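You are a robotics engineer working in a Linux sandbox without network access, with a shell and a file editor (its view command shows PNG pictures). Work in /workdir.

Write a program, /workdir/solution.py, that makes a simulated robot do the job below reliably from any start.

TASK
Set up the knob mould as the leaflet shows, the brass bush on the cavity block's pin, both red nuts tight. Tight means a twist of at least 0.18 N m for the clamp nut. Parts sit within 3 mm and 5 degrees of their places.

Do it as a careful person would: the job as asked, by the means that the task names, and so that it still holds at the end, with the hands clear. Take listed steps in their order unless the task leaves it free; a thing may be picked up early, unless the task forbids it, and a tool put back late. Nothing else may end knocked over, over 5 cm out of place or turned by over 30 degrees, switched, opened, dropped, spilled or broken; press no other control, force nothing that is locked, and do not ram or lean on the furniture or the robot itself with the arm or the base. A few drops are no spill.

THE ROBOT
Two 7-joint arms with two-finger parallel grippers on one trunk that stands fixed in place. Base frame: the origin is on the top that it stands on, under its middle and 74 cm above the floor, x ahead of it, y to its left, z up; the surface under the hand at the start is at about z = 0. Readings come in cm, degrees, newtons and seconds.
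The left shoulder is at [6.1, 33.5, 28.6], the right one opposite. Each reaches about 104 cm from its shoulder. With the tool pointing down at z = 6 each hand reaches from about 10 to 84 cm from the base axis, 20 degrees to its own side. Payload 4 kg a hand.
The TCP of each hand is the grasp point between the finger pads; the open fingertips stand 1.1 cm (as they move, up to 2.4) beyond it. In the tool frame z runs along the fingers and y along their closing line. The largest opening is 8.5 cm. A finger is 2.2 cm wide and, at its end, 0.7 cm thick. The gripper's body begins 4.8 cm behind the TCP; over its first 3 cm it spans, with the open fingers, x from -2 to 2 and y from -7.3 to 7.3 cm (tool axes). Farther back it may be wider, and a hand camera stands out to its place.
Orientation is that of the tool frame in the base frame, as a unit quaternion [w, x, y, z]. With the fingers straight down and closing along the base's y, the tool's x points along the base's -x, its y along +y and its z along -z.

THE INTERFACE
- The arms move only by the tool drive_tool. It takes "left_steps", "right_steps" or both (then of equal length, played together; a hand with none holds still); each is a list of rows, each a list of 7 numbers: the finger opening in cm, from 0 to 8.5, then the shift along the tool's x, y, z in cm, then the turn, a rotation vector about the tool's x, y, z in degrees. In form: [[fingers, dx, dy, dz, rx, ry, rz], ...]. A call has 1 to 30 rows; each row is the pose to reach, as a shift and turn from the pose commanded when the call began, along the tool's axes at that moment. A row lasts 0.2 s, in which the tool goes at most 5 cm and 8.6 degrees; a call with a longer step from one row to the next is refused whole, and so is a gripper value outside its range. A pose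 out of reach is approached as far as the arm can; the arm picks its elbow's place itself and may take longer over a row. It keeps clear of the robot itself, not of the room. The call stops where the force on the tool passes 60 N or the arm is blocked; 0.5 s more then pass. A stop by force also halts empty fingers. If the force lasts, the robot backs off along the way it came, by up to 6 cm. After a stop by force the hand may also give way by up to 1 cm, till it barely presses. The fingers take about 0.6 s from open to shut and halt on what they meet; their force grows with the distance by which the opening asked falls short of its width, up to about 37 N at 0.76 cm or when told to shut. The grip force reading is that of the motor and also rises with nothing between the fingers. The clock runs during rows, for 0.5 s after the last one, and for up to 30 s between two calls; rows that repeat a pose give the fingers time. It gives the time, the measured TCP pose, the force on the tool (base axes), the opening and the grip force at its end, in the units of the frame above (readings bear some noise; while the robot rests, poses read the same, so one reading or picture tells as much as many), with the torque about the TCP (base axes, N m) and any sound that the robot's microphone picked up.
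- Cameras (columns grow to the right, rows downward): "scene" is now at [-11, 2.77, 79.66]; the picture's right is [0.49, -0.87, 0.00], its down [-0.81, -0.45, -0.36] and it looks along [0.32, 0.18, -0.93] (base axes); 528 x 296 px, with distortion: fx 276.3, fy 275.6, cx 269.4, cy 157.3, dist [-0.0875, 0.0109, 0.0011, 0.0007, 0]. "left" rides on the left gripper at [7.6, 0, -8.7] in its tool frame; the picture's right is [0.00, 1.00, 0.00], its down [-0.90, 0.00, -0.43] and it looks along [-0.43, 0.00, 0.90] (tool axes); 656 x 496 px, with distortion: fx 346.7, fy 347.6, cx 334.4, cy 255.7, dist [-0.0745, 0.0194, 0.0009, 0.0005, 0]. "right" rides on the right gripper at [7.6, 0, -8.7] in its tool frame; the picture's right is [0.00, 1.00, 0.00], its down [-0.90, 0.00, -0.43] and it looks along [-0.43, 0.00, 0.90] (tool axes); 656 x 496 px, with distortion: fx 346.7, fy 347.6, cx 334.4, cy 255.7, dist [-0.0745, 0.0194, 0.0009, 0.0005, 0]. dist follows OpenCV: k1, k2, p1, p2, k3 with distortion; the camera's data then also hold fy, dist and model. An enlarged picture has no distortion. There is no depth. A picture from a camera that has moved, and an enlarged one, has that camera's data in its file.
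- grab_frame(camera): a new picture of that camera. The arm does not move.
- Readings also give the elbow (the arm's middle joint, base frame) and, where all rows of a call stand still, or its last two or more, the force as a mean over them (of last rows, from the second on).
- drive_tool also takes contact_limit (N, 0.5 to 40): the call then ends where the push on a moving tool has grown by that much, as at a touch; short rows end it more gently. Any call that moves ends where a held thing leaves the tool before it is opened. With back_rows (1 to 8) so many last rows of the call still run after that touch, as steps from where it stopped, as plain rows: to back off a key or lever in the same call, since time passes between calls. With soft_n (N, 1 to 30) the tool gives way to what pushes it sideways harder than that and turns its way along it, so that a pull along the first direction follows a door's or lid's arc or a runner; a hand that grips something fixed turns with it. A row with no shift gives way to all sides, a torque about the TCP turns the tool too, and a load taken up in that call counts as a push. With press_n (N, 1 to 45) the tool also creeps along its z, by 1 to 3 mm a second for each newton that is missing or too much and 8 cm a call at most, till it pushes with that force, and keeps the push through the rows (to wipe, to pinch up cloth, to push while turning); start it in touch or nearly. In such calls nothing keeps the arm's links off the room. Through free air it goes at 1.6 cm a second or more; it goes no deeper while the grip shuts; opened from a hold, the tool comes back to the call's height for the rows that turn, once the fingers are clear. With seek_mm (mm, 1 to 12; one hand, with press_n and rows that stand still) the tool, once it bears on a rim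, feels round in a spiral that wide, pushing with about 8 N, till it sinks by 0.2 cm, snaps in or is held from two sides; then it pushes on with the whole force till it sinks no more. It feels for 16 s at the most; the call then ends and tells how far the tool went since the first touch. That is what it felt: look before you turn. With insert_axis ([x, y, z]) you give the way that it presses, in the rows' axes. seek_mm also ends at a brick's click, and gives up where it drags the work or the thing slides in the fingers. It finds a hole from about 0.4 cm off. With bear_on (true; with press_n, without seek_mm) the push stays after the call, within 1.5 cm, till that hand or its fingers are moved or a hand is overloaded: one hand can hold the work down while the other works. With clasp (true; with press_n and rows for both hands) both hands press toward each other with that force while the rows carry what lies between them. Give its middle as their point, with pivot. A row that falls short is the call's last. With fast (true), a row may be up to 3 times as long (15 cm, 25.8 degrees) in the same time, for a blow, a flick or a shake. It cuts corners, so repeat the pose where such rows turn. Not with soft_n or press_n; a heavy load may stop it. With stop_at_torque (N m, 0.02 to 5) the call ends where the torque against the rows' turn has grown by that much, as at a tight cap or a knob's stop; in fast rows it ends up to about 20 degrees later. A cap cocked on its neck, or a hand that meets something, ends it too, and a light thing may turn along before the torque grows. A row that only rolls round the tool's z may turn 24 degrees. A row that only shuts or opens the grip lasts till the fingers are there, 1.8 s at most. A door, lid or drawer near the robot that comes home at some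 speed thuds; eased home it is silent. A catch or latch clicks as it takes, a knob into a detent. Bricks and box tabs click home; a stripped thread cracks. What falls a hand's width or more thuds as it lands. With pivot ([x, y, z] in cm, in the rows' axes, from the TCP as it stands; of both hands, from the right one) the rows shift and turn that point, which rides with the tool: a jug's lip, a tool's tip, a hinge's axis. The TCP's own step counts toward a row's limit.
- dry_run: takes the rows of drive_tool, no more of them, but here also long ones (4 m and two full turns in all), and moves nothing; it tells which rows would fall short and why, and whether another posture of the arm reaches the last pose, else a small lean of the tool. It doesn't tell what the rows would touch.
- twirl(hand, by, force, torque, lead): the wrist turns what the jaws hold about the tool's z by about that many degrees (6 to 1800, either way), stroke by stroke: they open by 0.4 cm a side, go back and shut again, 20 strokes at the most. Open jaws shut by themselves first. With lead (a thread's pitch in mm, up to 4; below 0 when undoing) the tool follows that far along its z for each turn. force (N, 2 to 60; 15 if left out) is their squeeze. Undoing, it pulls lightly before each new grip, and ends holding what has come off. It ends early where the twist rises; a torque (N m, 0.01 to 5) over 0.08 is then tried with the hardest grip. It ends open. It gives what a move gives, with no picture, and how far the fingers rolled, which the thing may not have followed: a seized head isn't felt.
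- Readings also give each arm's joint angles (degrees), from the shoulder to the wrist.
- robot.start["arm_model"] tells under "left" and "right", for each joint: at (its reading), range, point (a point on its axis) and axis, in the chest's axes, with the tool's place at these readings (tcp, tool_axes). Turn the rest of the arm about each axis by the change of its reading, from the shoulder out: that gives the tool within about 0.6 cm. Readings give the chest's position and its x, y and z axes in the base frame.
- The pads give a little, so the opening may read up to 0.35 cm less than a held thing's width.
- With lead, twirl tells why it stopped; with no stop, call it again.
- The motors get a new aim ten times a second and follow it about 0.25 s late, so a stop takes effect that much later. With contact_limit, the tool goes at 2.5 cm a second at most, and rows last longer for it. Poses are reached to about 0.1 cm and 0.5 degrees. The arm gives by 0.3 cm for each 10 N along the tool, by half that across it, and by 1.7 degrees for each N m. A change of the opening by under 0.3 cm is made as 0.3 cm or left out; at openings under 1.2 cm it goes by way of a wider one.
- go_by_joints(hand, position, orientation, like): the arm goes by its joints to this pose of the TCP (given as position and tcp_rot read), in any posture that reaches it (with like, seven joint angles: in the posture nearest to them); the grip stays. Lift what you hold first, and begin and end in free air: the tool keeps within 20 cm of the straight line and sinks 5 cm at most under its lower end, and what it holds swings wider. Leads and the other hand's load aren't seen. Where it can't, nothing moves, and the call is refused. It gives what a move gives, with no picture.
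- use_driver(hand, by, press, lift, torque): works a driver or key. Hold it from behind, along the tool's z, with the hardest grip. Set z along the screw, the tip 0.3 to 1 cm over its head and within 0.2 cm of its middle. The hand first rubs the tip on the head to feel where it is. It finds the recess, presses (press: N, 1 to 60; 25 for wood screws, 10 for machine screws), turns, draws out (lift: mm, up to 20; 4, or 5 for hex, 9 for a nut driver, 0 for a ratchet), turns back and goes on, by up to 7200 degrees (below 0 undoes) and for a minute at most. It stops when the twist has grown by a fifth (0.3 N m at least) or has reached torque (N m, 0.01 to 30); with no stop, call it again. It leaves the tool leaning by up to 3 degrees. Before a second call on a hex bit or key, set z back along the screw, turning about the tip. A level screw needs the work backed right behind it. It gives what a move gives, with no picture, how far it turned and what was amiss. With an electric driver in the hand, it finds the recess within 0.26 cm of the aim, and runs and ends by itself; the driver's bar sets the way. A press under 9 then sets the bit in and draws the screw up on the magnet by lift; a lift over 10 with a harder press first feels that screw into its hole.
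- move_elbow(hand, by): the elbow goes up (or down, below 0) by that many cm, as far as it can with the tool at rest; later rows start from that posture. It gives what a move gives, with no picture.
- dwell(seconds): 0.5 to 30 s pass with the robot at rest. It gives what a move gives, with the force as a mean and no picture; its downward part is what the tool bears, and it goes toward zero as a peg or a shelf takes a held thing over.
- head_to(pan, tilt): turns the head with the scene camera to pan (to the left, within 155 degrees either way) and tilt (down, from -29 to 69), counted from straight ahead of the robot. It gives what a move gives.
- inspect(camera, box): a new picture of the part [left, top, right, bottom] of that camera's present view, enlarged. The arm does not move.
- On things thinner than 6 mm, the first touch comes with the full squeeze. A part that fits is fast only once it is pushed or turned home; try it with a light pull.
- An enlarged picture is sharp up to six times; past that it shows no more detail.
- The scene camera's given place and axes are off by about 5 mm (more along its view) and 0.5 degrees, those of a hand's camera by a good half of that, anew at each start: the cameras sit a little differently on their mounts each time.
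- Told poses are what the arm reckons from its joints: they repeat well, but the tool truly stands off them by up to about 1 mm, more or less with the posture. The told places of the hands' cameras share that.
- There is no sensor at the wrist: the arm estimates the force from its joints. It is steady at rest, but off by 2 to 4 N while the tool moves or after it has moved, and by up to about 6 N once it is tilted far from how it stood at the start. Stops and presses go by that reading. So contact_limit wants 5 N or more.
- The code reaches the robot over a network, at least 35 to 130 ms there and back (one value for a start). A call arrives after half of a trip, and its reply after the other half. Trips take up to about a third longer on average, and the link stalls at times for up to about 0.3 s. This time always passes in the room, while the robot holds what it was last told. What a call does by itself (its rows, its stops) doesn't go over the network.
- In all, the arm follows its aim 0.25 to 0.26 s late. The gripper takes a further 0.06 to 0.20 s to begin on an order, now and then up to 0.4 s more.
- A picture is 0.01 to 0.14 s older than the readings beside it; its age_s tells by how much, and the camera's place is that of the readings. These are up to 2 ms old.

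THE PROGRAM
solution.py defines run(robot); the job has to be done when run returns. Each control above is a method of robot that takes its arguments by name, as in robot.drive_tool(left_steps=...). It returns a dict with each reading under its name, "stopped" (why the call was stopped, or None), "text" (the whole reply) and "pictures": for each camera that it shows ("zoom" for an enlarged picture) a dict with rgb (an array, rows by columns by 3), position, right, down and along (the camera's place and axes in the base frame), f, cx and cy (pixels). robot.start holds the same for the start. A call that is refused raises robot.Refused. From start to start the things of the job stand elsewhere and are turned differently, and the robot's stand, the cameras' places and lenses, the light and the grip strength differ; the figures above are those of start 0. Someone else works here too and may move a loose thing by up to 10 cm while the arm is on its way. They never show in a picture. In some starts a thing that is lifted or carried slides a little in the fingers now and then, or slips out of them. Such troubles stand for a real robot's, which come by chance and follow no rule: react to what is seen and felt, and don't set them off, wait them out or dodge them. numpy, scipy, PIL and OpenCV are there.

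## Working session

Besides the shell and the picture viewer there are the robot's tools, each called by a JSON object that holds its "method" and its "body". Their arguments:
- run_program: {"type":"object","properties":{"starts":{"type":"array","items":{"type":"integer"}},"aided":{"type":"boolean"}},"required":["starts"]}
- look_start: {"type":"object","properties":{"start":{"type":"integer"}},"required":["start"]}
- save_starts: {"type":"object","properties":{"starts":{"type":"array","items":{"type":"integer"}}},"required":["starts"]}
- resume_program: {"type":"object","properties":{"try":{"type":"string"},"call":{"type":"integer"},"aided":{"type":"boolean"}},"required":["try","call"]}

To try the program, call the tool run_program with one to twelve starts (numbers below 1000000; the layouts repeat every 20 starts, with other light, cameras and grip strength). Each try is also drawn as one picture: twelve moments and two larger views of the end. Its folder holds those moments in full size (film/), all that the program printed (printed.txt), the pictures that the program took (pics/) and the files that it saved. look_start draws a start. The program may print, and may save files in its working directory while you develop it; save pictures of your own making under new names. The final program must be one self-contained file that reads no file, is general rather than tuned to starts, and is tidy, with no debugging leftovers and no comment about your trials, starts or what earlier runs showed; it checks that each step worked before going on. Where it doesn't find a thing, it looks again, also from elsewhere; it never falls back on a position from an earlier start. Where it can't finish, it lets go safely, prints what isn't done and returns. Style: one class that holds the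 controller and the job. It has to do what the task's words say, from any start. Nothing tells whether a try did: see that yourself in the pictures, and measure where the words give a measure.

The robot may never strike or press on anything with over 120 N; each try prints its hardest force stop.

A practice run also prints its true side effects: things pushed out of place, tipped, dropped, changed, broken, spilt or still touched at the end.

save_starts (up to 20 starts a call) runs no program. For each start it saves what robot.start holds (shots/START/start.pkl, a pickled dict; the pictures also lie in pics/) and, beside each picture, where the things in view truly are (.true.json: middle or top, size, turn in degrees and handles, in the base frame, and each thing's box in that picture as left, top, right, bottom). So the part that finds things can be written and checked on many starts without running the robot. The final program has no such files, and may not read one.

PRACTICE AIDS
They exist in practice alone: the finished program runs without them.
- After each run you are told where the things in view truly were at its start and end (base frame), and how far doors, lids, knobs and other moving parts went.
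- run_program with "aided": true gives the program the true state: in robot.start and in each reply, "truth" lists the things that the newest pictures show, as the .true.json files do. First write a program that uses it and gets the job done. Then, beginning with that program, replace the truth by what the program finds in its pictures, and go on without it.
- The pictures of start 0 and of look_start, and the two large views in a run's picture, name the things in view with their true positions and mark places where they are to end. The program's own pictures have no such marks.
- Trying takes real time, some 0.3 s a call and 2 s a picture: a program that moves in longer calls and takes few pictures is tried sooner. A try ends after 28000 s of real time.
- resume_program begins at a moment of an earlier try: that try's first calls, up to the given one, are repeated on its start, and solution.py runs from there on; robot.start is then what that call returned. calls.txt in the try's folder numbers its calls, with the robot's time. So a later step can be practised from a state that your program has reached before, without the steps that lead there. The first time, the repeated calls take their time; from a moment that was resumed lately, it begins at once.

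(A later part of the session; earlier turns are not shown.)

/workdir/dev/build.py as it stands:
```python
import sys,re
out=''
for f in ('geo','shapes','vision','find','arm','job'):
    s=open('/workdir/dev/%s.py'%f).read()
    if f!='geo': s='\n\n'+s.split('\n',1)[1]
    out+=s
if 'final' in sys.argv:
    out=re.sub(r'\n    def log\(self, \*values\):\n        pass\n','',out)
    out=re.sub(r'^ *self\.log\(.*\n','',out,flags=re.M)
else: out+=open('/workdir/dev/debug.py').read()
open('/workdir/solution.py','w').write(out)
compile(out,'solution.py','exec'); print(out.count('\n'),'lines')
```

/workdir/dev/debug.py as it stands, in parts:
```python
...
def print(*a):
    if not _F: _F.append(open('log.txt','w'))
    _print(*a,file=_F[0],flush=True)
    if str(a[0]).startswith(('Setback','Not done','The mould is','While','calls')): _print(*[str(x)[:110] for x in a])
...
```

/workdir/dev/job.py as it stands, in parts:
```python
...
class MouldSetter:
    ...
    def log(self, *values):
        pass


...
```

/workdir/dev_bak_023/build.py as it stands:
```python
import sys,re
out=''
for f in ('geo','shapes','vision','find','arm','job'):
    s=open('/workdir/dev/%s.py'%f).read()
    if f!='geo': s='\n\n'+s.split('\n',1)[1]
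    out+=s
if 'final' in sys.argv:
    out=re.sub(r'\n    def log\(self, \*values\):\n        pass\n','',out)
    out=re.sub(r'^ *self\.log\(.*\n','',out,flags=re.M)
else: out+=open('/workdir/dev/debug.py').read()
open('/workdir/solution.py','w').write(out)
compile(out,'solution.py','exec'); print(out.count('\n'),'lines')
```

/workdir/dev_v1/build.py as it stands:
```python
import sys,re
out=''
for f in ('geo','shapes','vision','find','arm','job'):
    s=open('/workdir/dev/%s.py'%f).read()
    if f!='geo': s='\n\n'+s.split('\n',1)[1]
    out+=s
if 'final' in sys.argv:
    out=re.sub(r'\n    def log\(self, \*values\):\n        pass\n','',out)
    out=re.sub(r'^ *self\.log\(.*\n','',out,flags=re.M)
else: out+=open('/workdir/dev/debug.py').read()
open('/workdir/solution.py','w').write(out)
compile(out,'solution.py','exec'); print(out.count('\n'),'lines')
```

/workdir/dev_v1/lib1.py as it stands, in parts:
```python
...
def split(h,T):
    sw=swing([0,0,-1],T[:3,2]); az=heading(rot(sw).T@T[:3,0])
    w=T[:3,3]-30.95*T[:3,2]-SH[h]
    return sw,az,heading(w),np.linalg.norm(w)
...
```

{"method": "run_program", "body": {"starts": [2,4,5,8,13,16], "aided": true}}

```text
start 2: the program ran to its end; ended at 1604 s after 1013 calls; force stops 0; side effects: none; picture: runs/027_start2/film.png
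truly, at the start (base frame, cm): mould bolster middle [24.5, -3.0, 4.6], turned 104.0 degrees; cavity block middle [24.8, -22.1, 2.7], turned 111.0 degrees; brass bush middle [30.1, -20.7, 2.0], turned 80.0 degrees; upper mould half middle [42.3, 18.5, 2.6], turned -3.0 degrees; sprue bush middle [34.8, -32.1, 2.2], turned -23.0 degrees; clamp nut middle [34.1, 5.6, 1.9], turned -72.0 degrees; clamp nut middle [48.4, 0.4, 1.9], turned 6.0 degrees; leaflet middle [62.2, -2.4, 13.3], turned -90.0 degrees; microfibre cloth middle [35.8, -51.3, 2.0], its own corners [[34.6, -49.8, 0.1], [30.3, -58.2, 0.1], [43.0, -52.7, 0.1], [42.3, -41.0, 0.1]], 22% lying open; printed pot middle [83.0, -3.2, 42.8], turned -46.0 degrees; mould kit board middle [35.9, -4.0, 1.2], turned -90.0 degrees; printed vase middle [83.0, -12.6, 45.3], turned -75.0 degrees
truly, at the end (base frame, cm): mould bolster middle [29.9, -4.1, 4.6], turned 163.0 degrees; guide pin middle [33.7, -3.5, 4.2], turned -75.0 degrees; guide pin middle [26.2, -4.8, 4.2], turned -90.0 degrees; upper mould half middle [30.0, -4.2, 4.8], turned 163.0 degrees; sprue bush middle [30.0, -4.2, 6.4], turned 179.0 degrees; clamp nut middle [24.5, -2.5, 6.9], turned -94.0 degrees; clamp nut middle [35.3, -5.7, 6.9], turned -22.0 degrees; microfibre cloth middle [35.8, -51.3, 2.0], its own corners [[34.6, -49.8, 0.1], [30.3, -58.2, 0.1], [43.0, -52.7, 0.1], [42.3, -41.0, 0.1]], 22% lying open
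Setback: CHAOS guide pin.
Setback: CHAOS guide pin.
Setback: the guide pin has slipped from the fingers.
Setback: the guide pin is not where it was seen.
Setback: CHAOS cavity block.
Setback: the cavity block is not in its seat.
Setback: CHAOS upper half.
Setback: the upper half has slipped from the fingers.
Setback: CHAOS sprue bush.
Setback: CHAOS clamp nut.
Setback: CHAOS clamp nut.
The mould is set up.
calls 1013 pics 276 cpu 217

start 4: the program ran to its end; ended at 2255 s after 1652 calls; force stops 7, the hardest at 60 N; side effects: none; picture: runs/027_start4/film.png
truly, at the start (base frame, cm): mould bolster middle [23.8, 9.8, 4.6], turned -88.0 degrees; cavity block middle [15.2, 9.2, 2.3], turned 96.0 degrees; upper mould half middle [34.9, 35.1, 2.6], turned -175.0 degrees; sprue bush middle [26.4, -17.1, 2.2], turned 41.0 degrees; clamp nut middle [28.8, -1.6, 1.9], turned 20.0 degrees; clamp nut middle [40.8, 17.5, 1.9], turned 10.0 degrees; leaflet middle [57.2, 7.5, 13.3], turned -89.0 degrees; mould kit board middle [30.3, 10.0, 1.2], turned -88.0 degrees; microfibre cloth middle [30.8, -41.3, 2.0], its own corners [[29.7, -39.8, 0.1], [25.3, -48.2, 0.1], [38.0, -42.7, 0.1], [37.3, -31.0, 0.1]], 22% lying open
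truly, at the end (base frame, cm): mould bolster middle [24.1, 10.5, 4.6], turned -88.0 degrees; guide pin middle [22.3, 13.8, 4.2], turned -50.0 degrees; guide pin middle [25.9, 7.1, 4.2], turned 137.0 degrees; cavity block middle [24.1, 10.2, 4.2], turned 101.0 degrees; brass bush middle [21.3, -2.5, 2.0], turned -157.0 degrees; upper mould half middle [35.0, 35.2, 2.6], turned -175.0 degrees; sprue bush middle [26.5, -16.9, 2.2], turned 41.0 degrees; clamp nut middle [28.9, -1.5, 1.9], turned 20.0 degrees; clamp nut middle [40.9, 17.7, 1.9], turned 9.0 degrees; microfibre cloth middle [30.8, -41.3, 2.0], its own corners [[29.7, -39.8, 0.1], [25.3, -48.2, 0.1], [38.0, -42.7, 0.1], [37.3, -31.0, 0.1]], 22% lying open
Setback: CHAOS guide pin.
Setback: CHAOS guide pin.
Setback: CHAOS cavity block.
Setback: the cavity block does not go home.
Setback: the cavity block does not go home.
Setback: the cavity block does not go home.
Setback: the cavity block does not go home.
Setback: the cavity block does not go home.
Setback: the cavity block does not go home.
Setback: the cavity block does not go home.
Setback: the cavity block does not go home.
Setback: the cavity block does not go home.
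Setback: the cavity block does not go home.
Setback: the cavity block does not go home.
Setback: the cavity block does not go home.
Setback: the cavity block does not go home.
Setback: the cavity block does not go home.
Setback: the cavity block does not go home.
Setback: the cavity block does not go home.
Setback: the cavity block does not go home.
Setback: the cavity block does not go home.
Setback: the cavity block does not go home.
Not done: cavity block, brass bush, upper half, sprue bush, clamp nut, clamp nut.
calls 1652 pics 339 cpu 187

start 5: the program ran to its end; ended at 936 s after 560 calls; force stops 0; side effects: none; picture: runs/027_start5/film.png
truly, at the start (base frame, cm): mould bolster middle [29.4, 11.0, 4.6], turned -90.0 degrees; cavity block middle [16.3, 6.5, 1.5], turned 83.0 degrees; upper mould half middle [43.6, 26.8, 2.6], turned -51.0 degrees; sprue bush middle [35.0, -13.4, 2.2], turned 68.0 degrees; clamp nut middle [32.5, -0.8, 1.9], turned -133.0 degrees; clamp nut middle [48.9, 11.4, 1.9], turned -88.0 degrees; leaflet middle [62.7, 12.8, 13.3], turned -92.0 degrees; microfibre cloth middle [35.8, -36.3, 2.0], its own corners [[34.7, -34.8, 0.1], [30.3, -43.2, 0.1], [43.1, -37.6, 0.1], [42.3, -25.9, 0.1]], 22% lying open; mould kit board middle [35.9, 11.0, 1.2], turned -90.0 degrees
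truly, at the end (base frame, cm): mould bolster middle [29.4, 11.0, 4.6], turned -90.0 degrees; guide pin middle [23.5, 14.1, 3.2], turned 28.0 degrees; guide pin middle [24.1, 10.8, 1.7], turned 29.0 degrees; cavity block middle [16.3, 6.5, 1.5], turned 83.0 degrees; brass bush middle [19.4, -0.1, 0.8], turned -52.0 degrees; upper mould half middle [43.6, 26.8, 2.6], turned -51.0 degrees; sprue bush middle [35.0, -13.4, 2.2], turned 68.0 degrees; clamp nut middle [32.5, -0.8, 1.9], turned -133.0 degrees; clamp nut middle [48.9, 11.4, 1.9], turned -88.0 degrees; microfibre cloth middle [35.8, -36.3, 2.0], its own corners [[34.7, -34.8, 0.1], [30.3, -43.2, 0.1], [43.1, -37.6, 0.1], [42.3, -25.9, 0.1]], 22% lying open
Setback: CHAOS guide pin.
Setback: the fingers have no room at the guide pin.
Setback: the fingers have no room at the guide pin.
Setback: the fingers have no room at the guide pin.
Setback: the fingers have no room at the guide pin.
Setback: the fingers have no room at the guide pin.
Setback: the fingers have no room at the guide pin.
Setback: the fingers have no room at the guide pin.
Setback: the fingers have no room at the guide pin.
Setback: the fingers have no room at the guide pin.
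Setback: the fingers have no room at the guide pin.
Setback: the fingers have no room at the guide pin.
Setback: the fingers have no room at the guide pin.
Setback: the fingers have no room at the guide pin.
Setback: the fingers have no room at the guide pin.
Setback: the fingers have no room at the guide pin.
Setback: the fingers have no room at the guide pin.
Setback: the fingers have no room at the guide pin.
Setback: the fingers have no room at the guide pin.
Setback: the fingers have no room at the guide pin.
Not done: guide pin, guide pin, cavity block, brass bush, upper half, sprue bush, clamp nut, clamp nut.
calls 560 pics 248 cpu 379

start 8: the program ran to its end; ended at 1139 s after 633 calls; force stops 0; side effects: none; picture: runs/027_start8/film.png
truly, at the start (base frame, cm): mould bolster middle [28.7, -0.3, 4.6], turned -91.0 degrees; cavity block middle [22.9, -11.9, 2.7], turned -96.0 degrees; upper mould half middle [42.8, 13.9, 2.6], turned 12.0 degrees; sprue bush middle [24.1, -30.2, 2.2], turned 9.0 degrees; clamp nut middle [38.5, 25.9, 1.9], turned -46.0 degrees; clamp nut middle [32.2, 13.5, 1.9], turned -8.0 degrees; leaflet middle [62.3, -2.2, 13.3], turned -91.0 degrees; mould kit board middle [35.2, -0.4, 1.2], turned -91.0 degrees; microfibre cloth middle [35.8, -46.3, 2.0], its own corners [[34.6, -44.8, 0.1], [30.3, -53.2, 0.1], [43.0, -47.7, 0.1], [42.3, -36.0, 0.1]], 22% lying open
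truly, at the end (base frame, cm): mould bolster middle [28.7, -0.4, 4.6], turned -91.0 degrees; guide pin middle [30.3, -3.8, 4.2], turned 52.0 degrees; guide pin middle [27.0, 3.1, 4.2], turned 87.0 degrees; cavity block middle [28.6, -0.4, 3.7], turned -96.0 degrees; upper mould half middle [28.6, -0.4, 4.8], turned -91.0 degrees; sprue bush middle [28.6, -0.3, 6.4], turned -58.0 degrees; clamp nut middle [28.8, 5.2, 6.9], turned -118.0 degrees; clamp nut middle [28.6, -6.0, 6.9], turned -86.0 degrees; microfibre cloth middle [35.8, -46.3, 2.0], its own corners [[34.6, -44.8, 0.1], [30.3, -53.2, 0.1], [43.0, -47.7, 0.1], [42.3, -36.0, 0.1]], 22% lying open
Setback: CHAOS brass bush.
Setback: CHAOS sprue bush.
Setback: the sprue bush has slipped from the fingers.
Setback: CHAOS clamp nut.
Setback: CHAOS clamp nut.
The mould is set up.
calls 633 pics 163 cpu 103

start 13: the program ran to its end; ended at 1308 s after 900 calls; force stops 0; side effects: none; picture: runs/027_start13/film.png
truly, at the start (base frame, cm): mould bolster middle [14.3, -16.6, 4.1], turned -1.0 degrees; cavity block middle [13.5, 5.5, 1.5], turned -58.0 degrees; upper mould half middle [28.7, 14.5, 2.6], turned -132.0 degrees; sprue bush middle [35.5, -25.6, 2.2], turned 46.0 degrees; clamp nut middle [28.2, -18.0, 1.9], turned -80.0 degrees; clamp nut middle [43.9, -13.2, 1.9], turned -168.0 degrees; leaflet middle [57.5, -10.4, 13.3], turned -90.0 degrees; microfibre cloth middle [30.8, -56.3, 2.0], its own corners [[29.6, -54.8, 0.1], [25.3, -63.2, 0.1], [38.0, -57.7, 0.1], [37.3, -46.0, 0.1]], 22% lying open; mould kit board middle [31.9, -11.9, 1.2], turned -90.0 degrees
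truly, at the end (base frame, cm): mould bolster middle [35.9, -5.9, 4.6], turned 58.0 degrees; upper mould half middle [35.9, -5.9, 4.8], turned -122.0 degrees; sprue bush middle [35.9, -5.9, 6.4], turned -38.0 degrees; clamp nut middle [33.0, -10.7, 6.9], turned -118.0 degrees; clamp nut middle [43.1, 49.0, 0.7], turned -139.0 degrees; microfibre cloth middle [30.8, -56.3, 2.0], its own corners [[29.6, -54.8, 0.1], [25.3, -63.2, 0.1], [38.0, -57.7, 0.1], [37.3, -46.0, 0.1]], 22% lying open
Setback: CHAOS guide pin.
Setback: the guide pin is not where it was seen.
Setback: CHAOS cavity block.
Setback: CHAOS brass bush.
Setback: the sprue bush has slipped from the fingers.
Setback: CHAOS clamp nut.
Setback: there is no room to put the clamp nut down.
Setback: there is no room to put the clamp nut down.
Setback: there is no room to put the clamp nut down.
Setback: there is no room to put the clamp nut down.
Setback: there is no room to put the clamp nut down.
Setback: there is no room to put the clamp nut down.
Setback: there is no room to put the clamp nut down.
Setback: there is no room to put the clamp nut down.
Setback: there is no room to put the clamp nut down.
Setback: there is no room to put the clamp nut down.
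Setback: there is no room to put the clamp nut down.
Setback: there is no room to put the clamp nut down.
Setback: there is no room to put the clamp nut down.
Setback: there is no room to put the clamp nut down.
Setback: there is no room to put the clamp nut down.
Setback: there is no room to put the clamp nut down.
Setback: there is no room to put the clamp nut down.
Setback: there is no room to put the clamp nut down.
Setback: there is no room to put the clamp nut down.
While clearing away: there is no room to put the clamp nut down.
Not done: clamp nut.
calls 900 pics 339 cpu 308

start 16: the program ran to its end; ended at 1275 s after 788 calls; force stops 0; side effects: none; picture: runs/027_start16/film.png
truly, at the start (base frame, cm): mould bolster middle [14.3, 8.9, 4.1], turned -55.0 degrees; guide pin middle [25.8, 8.9, 3.2], turned 155.0 degrees; cavity block middle [19.5, -12.1, 2.7], turned 5.0 degrees; brass bush middle [14.2, -10.2, 0.8], turned -161.0 degrees; upper mould half middle [32.3, 21.8, 2.6], turned 95.0 degrees; sprue bush middle [38.5, -8.3, 2.2], turned 68.0 degrees; clamp nut middle [29.3, 4.9, 1.9], turned 40.0 degrees; clamp nut middle [35.1, 11.4, 1.9], turned 105.0 degrees; leaflet middle [56.8, 3.5, 13.3], turned -91.0 degrees; mould kit board middle [30.9, 6.0, 1.2], turned -90.0 degrees
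truly, at the end (base frame, cm): mould bolster middle [25.0, -4.0, 4.6], turned -25.0 degrees; guide pin middle [21.2, -4.1, 4.2], turned 99.0 degrees; upper mould half middle [24.9, -4.0, 4.8], turned -25.0 degrees; sprue bush middle [24.9, -4.0, 6.4], turned -40.0 degrees; clamp nut middle [30.1, -6.3, 6.9], turned 168.0 degrees; clamp nut middle [19.9, -1.6, 6.9], turned 88.0 degrees; microfibre cloth middle [30.8, -41.3, 2.0], its own corners [[29.7, -39.8, 0.1], [25.3, -48.2, 0.1], [38.0, -42.7, 0.1], [37.3, -31.0, 0.1]], 22% lying open
Setback: CHAOS guide pin.
Setback: CHAOS guide pin.
Setback: the guide pin is not where it was seen.
Setback: CHAOS cavity block.
Setback: CHAOS brass bush.
Setback: CHAOS sprue bush.
Setback: CHAOS clamp nut.
The mould is set up.
calls 788 pics 207 cpu 162
```

```bash
cd /workdir && python3 dev/build.py && echo "--- start4" && awk '/CHAOS drop cavity/{f=1} f' runs/027_start4/log.txt | grep -v survey | cut -c1-170 | head -32; echo "--- start5"; awk '/CHAOS drop/{f=1} f' runs/027_start5/log.txt | cut -c1-260 | head -12; echo "--- start13"; awk '/CHAOS drop clamp/{f=1} f' runs/027_start13/log.txt | cut -c1-200 | head -50
```

```text
1731 lines
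--- start4
  #275 CHAOS drop cavity block 0.99 [23.7  9.9 13.7]
Setback: CHAOS cavity block.
  #295 t383 r see bolster 1.07 at [23.79  9.8   4.6 ] tilt 0.0 ERR [-0.01  0.   -0.  ] tilt 0
  #295 t383 r seat cavity block 0.52 local [-0.   -0.    0.66] 0.0deg ERR [-0.01  0.2   0.13] tilt 19
  #296 t383 r see bolster 1.06 at [23.82  9.83  4.6 ] tilt 0.0 ERR [ 0.02  0.03 -0.  ] tilt 0
  #296 t383 r seat cavity block 0.52 local [ 0.   -0.    0.64] 0.0deg ERR [0.02 0.23 0.11] tilt 19
  #307 t400 r see bolster 1.06 at [23.81  9.81  4.6 ] tilt 0.0 ERR [ 0.01  0.01 -0.  ] tilt 0
  #307 t400 r seat cavity block 0.52 local [-0.   -0.    0.61] 0.0deg ERR [0.01 0.21 0.08] tilt 19
  #318 t416 r see bolster 1.06 at [23.8   9.83  4.6 ] tilt 0.0 ERR [ 0.   -0.07  0.  ] tilt 0
  #318 t416 r seat cavity block 0.51 local [0.   0.   0.63] 0.0deg ERR [0.   0.23 0.1 ] tilt 19
  #329 t432 r see bolster 1.06 at [23.83  9.84  4.6 ] tilt 0.0 ERR [ 0.03 -0.06 -0.  ] tilt 0
  #329 t432 r seat cavity block 0.51 local [ 0.   -0.    0.63] 0.0deg ERR [0.03 0.24 0.1 ] tilt 19
  #340 t448 r see bolster 1.06 at [23.84  9.84  4.6 ] tilt 0.0 ERR [ 0.04 -0.06 -0.  ] tilt 0
  #340 t448 r seat cavity block 0.52 local [-0.    0.    0.62] 0.0deg ERR [0.04 0.24 0.09] tilt 19
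   #346 stopped: stopped in row 6 (right hand): the force on the tool passed its limit at 60 N (the readings are from after the stop); the commanded pose is now the measu
Setback: the cavity block does not go home.
  #367 t479 r see bolster 1.07 at [23.83  9.82  4.6 ] tilt 0.0 ERR [ 0.03 -0.08 -0.  ] tilt 0
  #367 t479 r seat cavity block 0.51 local [0.  0.  0.7] 0.1deg ERR [0.03 0.22 0.17] tilt 19
  #379 t497 r see bolster 1.06 at [23.83  9.86  4.6 ] tilt 0.0 ERR [ 0.03 -0.04 -0.  ] tilt 0
  #379 t497 r seat cavity block 0.51 local [-0.    0.    0.63] 0.0deg ERR [0.03 0.26 0.1 ] tilt 19
  #390 t514 r see bolster 1.06 at [23.83  9.86  4.6 ] tilt 0.0 ERR [ 0.03 -0.04 -0.  ] tilt 0
  #390 t514 r seat cavity block 0.51 local [-0.   -0.    0.66] 0.0deg ERR [0.03 0.26 0.13] tilt 19
  #401 t531 r see bolster 1.06 at [23.82  9.85  4.6 ] tilt 0.0 ERR [ 0.02 -0.05 -0.  ] tilt 0
  #401 t531 r seat cavity block 0.51 local [-0.   -0.    0.66] 0.0deg ERR [0.02 0.25 0.12] tilt 19
  #412 t547 r see bolster 1.07 at [23.84  9.87  4.6 ] tilt 0.0 ERR [ 0.04 -0.03 -0.  ] tilt 0
  #412 t547 r seat cavity block 0.51 local [-0.    0.    0.64] 0.0deg ERR [0.04 0.27 0.11] tilt 19
   #418 stopped: stopped in row 6 (right hand): the force on the tool passed its limit at 60 N (the readings are from after the stop); the commanded pose is now the measu
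Setback: the cavity block does not go home.
  #440 t577 r see bolster 1.06 at [23.82  9.87  4.6 ] tilt 0.0 ERR [ 0.02 -0.03 -0.  ] tilt 0
  #440 t577 r seat cavity block 0.51 local [0.   0.   0.72] 0.0deg ERR [0.02 0.27 0.19] tilt 19
  #451 t594 r see bolster 1.06 at [23.84  9.88  4.6 ] tilt 0.0 ERR [ 0.04 -0.02 -0.  ] tilt 0
  #451 t594 r seat cavity block 0.52 local [-0.    0.    0.69] 0.0deg ERR [0.04 0.28 0.16] tilt 19
--- start5
  #69 CHAOS drop guide pin 0.48 [23.  13.4 14.2]
Setback: CHAOS guide pin.
  #86 survey bo[29.5, 11.0]/1.00/t0 up[44.1, 26.9]/0.91/t2 ca[16.3, 6.5]/1.04/t0 sp[35.0, -13.5]/0.94/t0 cl[32.5, -0.9]/1.48/t0 cl[49.0, 11.3]/1.26/t0 br[19.4, -0.2]/1.07/t0 gu[24.0, 10.7]/0.96/t90 gu[23.5, 14.1]/0.86/t0
  #90 t143 r see bolster 1.00 at [29.51 11.07  4.6 ] tilt 0.0 ERR [0.11 0.07 0.  ] tilt 0
  #90 t143 r seat guide pin 0.08 local [-0.   -0.    0.03] 0.0deg ERR [4.32 0.37 0.97] tilt 0
  #93 t146 r see bolster 0.90 at [29.52 11.05  4.6 ] tilt 0.0 ERR [0.12 0.05 0.  ] tilt 0
  #93 t146 r seat guide pin 0.07 local [-0.   -0.    0.25] 0.0deg ERR [4.33 0.35 1.19] tilt 0
  #97 t153 r see bolster 0.91 at [29.51 11.    4.6 ] tilt 0.0 ERR [ 0.11 -0.   -0.  ] tilt 0
  #97 t153 r seat guide pin 0.12 local [ 0.   -0.    0.02] 0.0deg ERR [4.32 0.3  0.96] tilt 0
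Setback: the fingers have no room at the guide pin.
  #112 survey bo[29.5, 11.0]/1.00/t0 up[43.7, 26.8]/0.91/t1 ca[16.3, 6.5]/1.04/t0 sp[35.0, -13.5]/0.94/t0 cl[32.5, -0.9]/1.48/t0 cl[49.0, 11.3]/1.26/t0 br[19.4, -0.2]/1.07/t0 gu[24.0, 10.7]/0.97/t90 gu[23.5, 14.1]/0.87/t0
  #115 t186 r see bolster 0.99 at [29.53 11.02  4.6 ] tilt 0.0 ERR [0.13 0.02 0.  ] tilt 0
--- start13
  #628 CHAOS drop clamp nut 0.72 [40.3 -4.5 12.2]
Setback: CHAOS clamp nut.
  #645 survey cl[35.9, -5.8]/1.00/t0 cl[43.8, -6.6]/1.14/t179
  #649 t1014 l see closed mould 1.03 at [35.92 -5.84  4.6 ] tilt 0.0 ERR [0.02 0.06 0.  ] tilt 0
  #649 t1014 l seat clamp nut 0.00 local [-0.   -0.   -0.07] 0.0deg ERR [-4.82  5.51  4.93] tilt 180
  #652 t1019 l see closed mould 1.04 at [35.91 -5.86  4.6 ] tilt 0.0 ERR [0.01 0.04 0.  ] tilt 0
  #652 t1019 l seat clamp nut 0.05 local [-0.    0.    0.14] 0.1deg ERR [-4.83  5.49  5.14] tilt 180
  #656 t1025 l see closed mould 1.08 at [35.93 -5.84  4.6 ] tilt 0.0 ERR [0.03 0.06 0.  ] tilt 0
  #656 t1025 l seat clamp nut 0.05 local [-0.   0.   0.3] 0.0deg ERR [-4.8   5.51  5.3 ] tilt 180
  #661 t1038 l see clamp nut 1.20 at [43.67 -6.54  1.91] tilt 179.8 ERR [-0.03  0.06  0.01] tilt 180
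  #665 t1047 l see clamp nut 1.01 at [43.67 -6.49  1.91] tilt 179.6 ERR [-0.03  0.11  0.01] tilt 180
  #669 t1060 l grip clamp nut 2.72 1
  #671 t1061 l load clamp nut 0.49 d [ 0.   -0.02  0.07] 0.7deg ERR [-0.08  0.03 -0.05] tilt 180
Setback: there is no room to put the clamp nut down.
  #687 survey cl[35.9, -5.8]/1.00/t0
Setback: there is no room to put the clamp nut down.
  #699 survey cl[35.9, -5.8]/1.00/t0
Setback: there is no room to put the clamp nut down.
  #711 survey cl[35.9, -5.8]/1.00/t0
Setback: there is no room to put the clamp nut down.
  #723 survey cl[35.9, -5.8]/1.00/t0
Setback: there is no room to put the clamp nut down.
  #735 survey cl[35.9, -5.8]/1.00/t0
Setback: there is no room to put the clamp nut down.
  #747 survey cl[35.9, -5.8]/1.00/t0
Setback: there is no room to put the clamp nut down.
  #759 survey cl[35.9, -5.8]/1.00/t0
Setback: there is no room to put the clamp nut down.
  #771 survey cl[35.9, -5.8]/1.00/t0
Setback: there is no room to put the clamp nut down.
  #783 survey cl[35.9, -5.8]/1.00/t0
Setback: there is no room to put the clamp nut down.
  #795 survey cl[35.9, -5.8]/1.00/t0
Setback: there is no room to put the clamp nut down.
  #807 survey cl[35.9, -5.8]/1.00/t0
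Setback: there is no room to put the clamp nut down.
  #819 survey cl[35.9, -5.8]/1.00/t0
Setback: there is no room to put the clamp nut down.
  #831 survey cl[35.9, -5.8]/1.00/t0
Setback: there is no room to put the clamp nut down.
  #843 survey cl[35.9, -5.8]/1.00/t0
Setback: there is no room to put the clamp nut down.
  #855 survey cl[35.9, -5.8]/1.00/t0
Setback: there is no room to put the clamp nut down.
  #867 survey cl[35.9, -5.8]/1.00/t0
Setback: there is no room to put the clamp nut down.
  #879 survey cl[35.9, -5.8]/1.00/t0
Setback: there is no room to put the clamp nut down.
  #891 survey cl[35.9, -5.8]/1.00/t0
Setback: there is no room to put the clamp nut down.
```

```bash
cd /workdir && grep -hE "CHAOS d|Setback: the|search| grip | seek | in [a-z]+ |see (guide|cav|brass|sprue|clamp|upper)" runs/027_start2/log.txt | sed -E 's/ +/ /g; s/np\.float64//g; s/array//g' | cut -c1-135 | head -95; python3 - <<'EOF'
import glob,re,collections,numpy as np
S=collections.defaultdict(list)
for f in glob.glob('/workdir/runs/02[2-5]*/log.txt'):
    for m in re.finditer(r' seat (.*?) (-?\d\.\d\d) local \[(.*?)\]',open(f).read()):
        if float(m[2])>.4: S[m[1]].append((float(m[2]),float(m[3].split()[2])))
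for k,v in S.items(): v=np.array(v); print(k,len(v),np.percentile(v[:,0],[0,5,50]).round(2),np.percentile(v[:,1],[0,50,95,100]).round(2))
EOF
```

```text
 #46 t76 l grip bolster 7.21 0
 #76 t116 l see guide pin 1.00 at [17.06 -9.32 1.94] tilt 0.1 ERR [ 0.06 -0.02 -0.06] tilt 0
 #80 t118 l see guide pin 1.03 at [17.04 -9.34 1.94] tilt 0.0 ERR [ 0.04 -0.04 -0.06] tilt 0
 #84 t124 l grip guide pin 1.0 0
 #88 CHAOS drop guide pin 0.47 [21.3 -7.2 14.1]
 #120 t171 l see guide pin 1.05 at [ 20.14 -16.44 1.94] tilt 0.1 ERR [ 0.04 -0.04 -0.06] tilt 0
 #124 t174 l see guide pin 1.08 at [ 20.15 -16.43 1.94] tilt 0.1 ERR [ 0.05 -0.03 -0.06] tilt 0
 #128 t180 l grip guide pin 0.96 0
 #138 t191 l in guide pin 0.0 [0.6, -0.4, 1.6] -0.5 True
 #148 t203 l see guide pin 1.31 at [19.17 -6.73 0.5 ] tilt 90.0 ERR [-0.03 -0.03 0. ] tilt 90
 #152 t207 l see guide pin 1.33 at [19.14 -6.73 0.5 ] tilt 89.9 ERR [-0.06 -0.03 0. ] tilt 90
 #156 t214 l grip guide pin 1.0 0
 #160 CHAOS drop guide pin 0 [18.4 -6.7 11.7]
 #193 t267 l see guide pin 0.92 at [19.46 -6.5 0.5 ] tilt 89.9 ERR [-0.04 -0. 0. ] tilt 90
 #197 t272 l see guide pin 0.67 at [18.44 -6.5 1.69] tilt 42.0 ERR [-1.06 0. 1.19] tilt 90
 #201 t277 l see guide pin 0.90 at [19.46 -6.62 0.5 ] tilt 90.0 ERR [-0.04 -0.12 0. ] tilt 90
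 #205 t283 l see guide pin 0.97 at [19.44 -6.54 0.51] tilt 89.6 ERR [-0.06 -0.04 0.01] tilt 90
 #209 t290 l grip guide pin 1.0 0
 #225 t309 l see guide pin 1.15 at [ 28. -13.99 1.7 ] tilt 90.0 ERR [ 0.1 -0.09 0. ] tilt 90
 #229 t313 l see guide pin 1.15 at [ 27.98 -14.05 1.71] tilt 89.8 ERR [ 0.08 -0.15 0.01] tilt 90
 #233 t319 l grip guide pin 1.0 0
 #234 stopped: stopped in row 3 (left hand): the held thing left the tool; the commanded pose is now the measured one
Setback: the guide pin has slipped from the fingers.
 #285 t394 r see guide pin 1.24 at [ 28. -13.81 1.72] tilt 90.5 ERR [ 0. -0.01 0.02] tilt 90
 #289 t397 r see guide pin 1.05 at [ 28.13 -13.8 1.71] tilt 90.3 ERR [ 0.13 -0. 0.01] tilt 90
 #293 t403 r grip guide pin 0.96 0
 #310 t424 r see guide pin 1.05 at [ 42.17 -10.04 1.72] tilt 89.5 ERR [-0.13 -0.14 0.02] tilt 90
 #314 t426 r see guide pin 0.19 at [ 41.42 -16.01 3.17] tilt 12.6 ERR [-0.88 -6.11 1.47] tilt 90
Setback: the guide pin is not where it was seen.
 #346 t473 r see guide pin 1.22 at [42.31 -9.91 1.71] tilt 89.8 ERR [ 0.01 -0.01 0.01] tilt 90
 #350 t475 r see guide pin 1.15 at [42.19 -9.82 1.71] tilt 90.2 ERR [-0.11 0.08 0.01] tilt 90
 #354 t480 r grip guide pin 1.0 45
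 #364 t491 r in guide pin 0.14 [-3.6, 1.4, 10.7] -0.2 False
 #383 t518 l see cavity block 0.99 at [ 24.81 -22.1 2.57] tilt 0.1 ERR [ 0.01 0. -0.13] tilt 0
 #387 t522 l see cavity block 0.99 at [ 24.77 -22.09 2.58] tilt 0.2 ERR [-0.03 0.01 -0.12] tilt 0
 #391 t528 l grip cavity block 4.0 0
 #395 CHAOS drop cavity block 0.55 [ 27.7 -12.1 12.8]
 #434 t581 r see cavity block 1.00 at [ 27.28 -12.5 2.58] tilt 0.3 ERR [ 0.08 -0. -0.12] tilt 0
 #438 t583 r see cavity block 0.97 at [ 27.3 -12.52 2.58] tilt 0.3 ERR [ 0.1 -0.02 -0.12] tilt 0
 #442 t589 r grip cavity block 4.0 0
 #452 t599 r in cavity block 0.5 [-3.4, 0.4, -1.1] -0.05 True
Setback: the cavity block is not in its seat.
 #504 t661 r search [30. -4. 1.] [('cavity block', ([29.8, -4.2, 4.2]), 14, 0.84)]
 #507 t664 r see cavity block 0.81 at [29.72 -4.15 4.17] tilt 13.0 ERR [ 0.02 0.05 -0.13] tilt 13
 #512 t670 r see cavity block 0.79 at [29.75 -4.15 4.17] tilt 13.0 ERR [ 0.05 0.05 -0.13] tilt 13
 #516 t673 r see cavity block 0.77 at [29.75 -4.18 4.17] tilt 13.0 ERR [ 0.05 0.02 -0.13] tilt 13
 #520 t681 r grip cavity block 4.0 13
 #530 t689 r in cavity block 0.12 [-4.1, 2.2, -1.0] 0.1 False
 #540 t698 r see brass bush 1.02 at [ 30.1 -20.71 1.95] tilt 0.1 ERR [ 0. -0.01 -0.05] tilt 0
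 #544 t700 r see brass bush 1.01 at [ 30.1 -20.71 1.95] tilt 0.1 ERR [ 0. -0.01 -0.05] tilt 0
 #548 t704 r grip brass bush 1.56 0
 #558 t714 r in brass bush 0.23 [-2.3, -0.4, 1.8] 0.2 False
 #573 t734 l see upper half 1.03 at [42.32 18.5 2.61] tilt 0.2 ERR [ 0.02 -0. 0.01] tilt 0
 #577 t736 l see upper half 1.04 at [42.33 18.49 2.59] tilt 0.1 ERR [ 0.03 -0.01 -0.01] tilt 0
 #581 t742 l grip upper half 5.6 0
 #585 CHAOS drop upper half 0 [42.4 18.6 12.3]
 #618 t781 l see upper half 1.04 at [42.37 18.62 2.63] tilt 0.1 ERR [0.07 0.02 0.03] tilt 0
 #622 t783 l see upper half 1.03 at [42.36 18.6 2.6 ] tilt 0.1 ERR [ 0.06 0. -0. ] tilt 0
 #626 t789 l grip upper half 5.6 0
 #627 stopped: stopped in row 3 (left hand): the held thing left the tool; the commanded pose is now the measured one
Setback: the upper half has slipped from the fingers.
 #666 t842 r see upper half 1.05 at [42.28 18.77 2.64] tilt 0.1 ERR [ 0.08 -0.03 0.04] tilt 0
 #670 t844 r see upper half 1.03 at [42.25 18.78 2.61] tilt 0.1 ERR [ 0.05 -0.02 0.01] tilt 0
 #674 t851 r grip upper half 5.6 0
 #687 t869 r in upper half 0.0 [-2.8, 0.4, -3.4] -0.5 True
 #696 t878 r see sprue bush 1.02 at [ 34.8 -32.05 2.15] tilt 0.1 ERR [-0. 0.05 -0.05] tilt 0
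 #700 t880 r see sprue bush 1.02 at [ 34.81 -32.06 2.15] tilt 0.1 ERR [ 0.01 0.04 -0.05] tilt 0
 #704 t885 r grip sprue bush 2.96 0
 #708 CHAOS drop sprue bush 0.36 [ 33.1 -22. 12.6]
 #741 t922 r see sprue bush 0.71 at [ 36.72 -25.64 2.15] tilt 179.9 ERR [ 0.02 0.06 -0.05] tilt 180
 #745 t926 r see sprue bush 0.73 at [ 36.67 -25.61 2.15] tilt 180.0 ERR [-0.03 0.09 -0.05] tilt 180
 #749 t935 r grip sprue bush 2.96 45
 #767 t964 r see sprue bush 0.90 at [ 38. -19.94 2.7 ] tilt 89.9 ERR [-0. 0.06 0. ] tilt 90
 #771 t966 r see sprue bush 0.91 at [ 38.01 -19.95 2.7 ] tilt 89.9 ERR [0.01 0.05 0. ] tilt 90
 #775 t973 r grip sprue bush 2.96 45
 #792 t996 r see sprue bush 1.03 at [ 34.01 -15.92 2.15] tilt 0.1 ERR [ 0.01 -0.02 -0.05] tilt 0
 #796 t998 r see sprue bush 1.01 at [ 34.02 -15.89 2.15] tilt 0.1 ERR [ 0.02 0.01 -0.05] tilt 0
 #800 t1003 r grip sprue bush 2.96 0
 #810 t1012 r in sprue bush 0.57 [-1.8, 0.9, 1.2] -0.0 True
 #811 stopped: stopped in row 20 (right hand): it sank and bears again, or is held from two sides; the commanded pose is now the measur
 #812 t1026 r seek sprue bush -0.15 [-2.4, 1.5, -4.9]
 #834 t1051 r see clamp nut 1.03 at [34.12 5.59 1.9 ] tilt 0.3 ERR [ 0.02 -0.01 0. ] tilt 0
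 #838 t1054 r see clamp nut 1.01 at [34.15 5.6 1.9 ] tilt 0.0 ERR [0.05 0. 0. ] tilt 0
 #842 t1060 r grip clamp nut 2.68 0
 #846 CHAOS drop clamp nut 0 [34.2 5.6 12.2]
 #879 t1097 r see clamp nut 1.02 at [35.02 7.23 1.9 ] tilt 0.3 ERR [0.02 0.03 0. ] tilt 0
 #883 t1100 r see clamp nut 1.01 at [35.03 7.26 1.9 ] tilt 0.2 ERR [0.03 0.06 0. ] tilt 0
 #887 t1105 r grip clamp nut 2.68 0
 #897 t1114 r in clamp nut 0.79 [-2.5, 1.1, 1.5] -0.35 True
 #918 t1314 r see clamp nut 1.05 at [48.43 0.4 1.91] tilt 0.4 ERR [ 0.03 -0. 0.01] tilt 0
 #922 t1317 r see clamp nut 1.03 at [48.44 0.4 1.9 ] tilt 0.3 ERR [ 0.04 -0. 0. ] tilt 0
 #926 t1323 r grip clamp nut 2.72 0
 #930 CHAOS drop clamp nut 0 [48.5 0.4 12.2]
 #963 t1356 r see clamp nut 1.05 at [47.18 1.15 1.9 ] tilt 0.3 ERR [ 0.08 -0.05 0. ] tilt 0
 #967 t1359 r see clamp nut 1.03 at [47.15 1.14 1.9 ] tilt 0.2 ERR [ 0.05 -0.06 0. ] tilt 0
guide pin 63 [0.59 0.61 0.74] [-0.05  0.03  0.07  0.09]
cavity block 31 [0.71 0.72 0.78] [-0.11 -0.06  0.06  0.07]
brass bush 31 [0.85 0.88 0.95] [-0.09  0.01  0.1   0.15]
upper half 31 [0.67 0.75 0.85] [-0.1   0.    0.11  0.12]
sprue bush 62 [0.59 0.8  0.92] [-0.18 -0.02  0.22  0.3 ]
clamp nut 187 [0.56 0.67 0.75] [-0.11  0.04  0.8   0.88]
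```

```bash
cd /workdir; ls; ls dev; wc -l dev/*.py | tail -50; ls runs | tail -20
```

```text
dev
dev_bak_023
dev_v1
m0.png
m1.png
pics
runs
shots
solution.py
start0
arm.py
build.py
cal0.pkl
cal0.py
cal0.txt
data.py
dbg.py
debug.py
dims.pkl
dims.py
ed.py
exp_chaos.py
exp_pins.py
find.py
geo.py
job.py
lib0.py
lib1.py
mont.py
ov.py
pd.py
pd2.py
pd3.py
pd4.py
pd5.py
pd6.py
shapes.py
sumr.py
t1.py
t10.py
t11.py
t12.py
t13.py
t14.py
t2.py
t3.py
t4.py
t5.py
t6.py
t7.py
t8.py
t9.py
vision.py
   144 dev/arm.py
    12 dev/build.py
    36 dev/cal0.py
    10 dev/data.py
    18 dev/dbg.py
    56 dev/debug.py
    51 dev/dims.py
     6 dev/ed.py
    18 dev/exp_chaos.py
    53 dev/exp_pins.py
   267 dev/find.py
    79 dev/geo.py
   840 dev/job.py
    49 dev/lib0.py
    99 dev/lib1.py
    13 dev/mont.py
    10 dev/ov.py
    40 dev/pd.py
    14 dev/pd2.py
    11 dev/pd3.py
    44 dev/pd4.py
    22 dev/pd5.py
     7 dev/pd6.py
    73 dev/shapes.py
    22 dev/sumr.py
    30 dev/t1.py
    10 dev/t10.py
    18 dev/t11.py
    14 dev/t12.py
    18 dev/t13.py
    10 dev/t14.py
     9 dev/t2.py
    22 dev/t3.py
    31 dev/t4.py
    18 dev/t5.py
     8 dev/t6.py
    12 dev/t7.py
    10 dev/t8.py
    29 dev/t9.py
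   267 dev/vision.py
  2500 total
025_start66
025_start67
025_start68
025_start69
025_start70
025_start74
026_start11
026_start12
026_start2
026_start3
026_start5
026_start6
026_start7
026_start8
027_start13
027_start16
027_start2
027_start4
027_start5
027_start8
```

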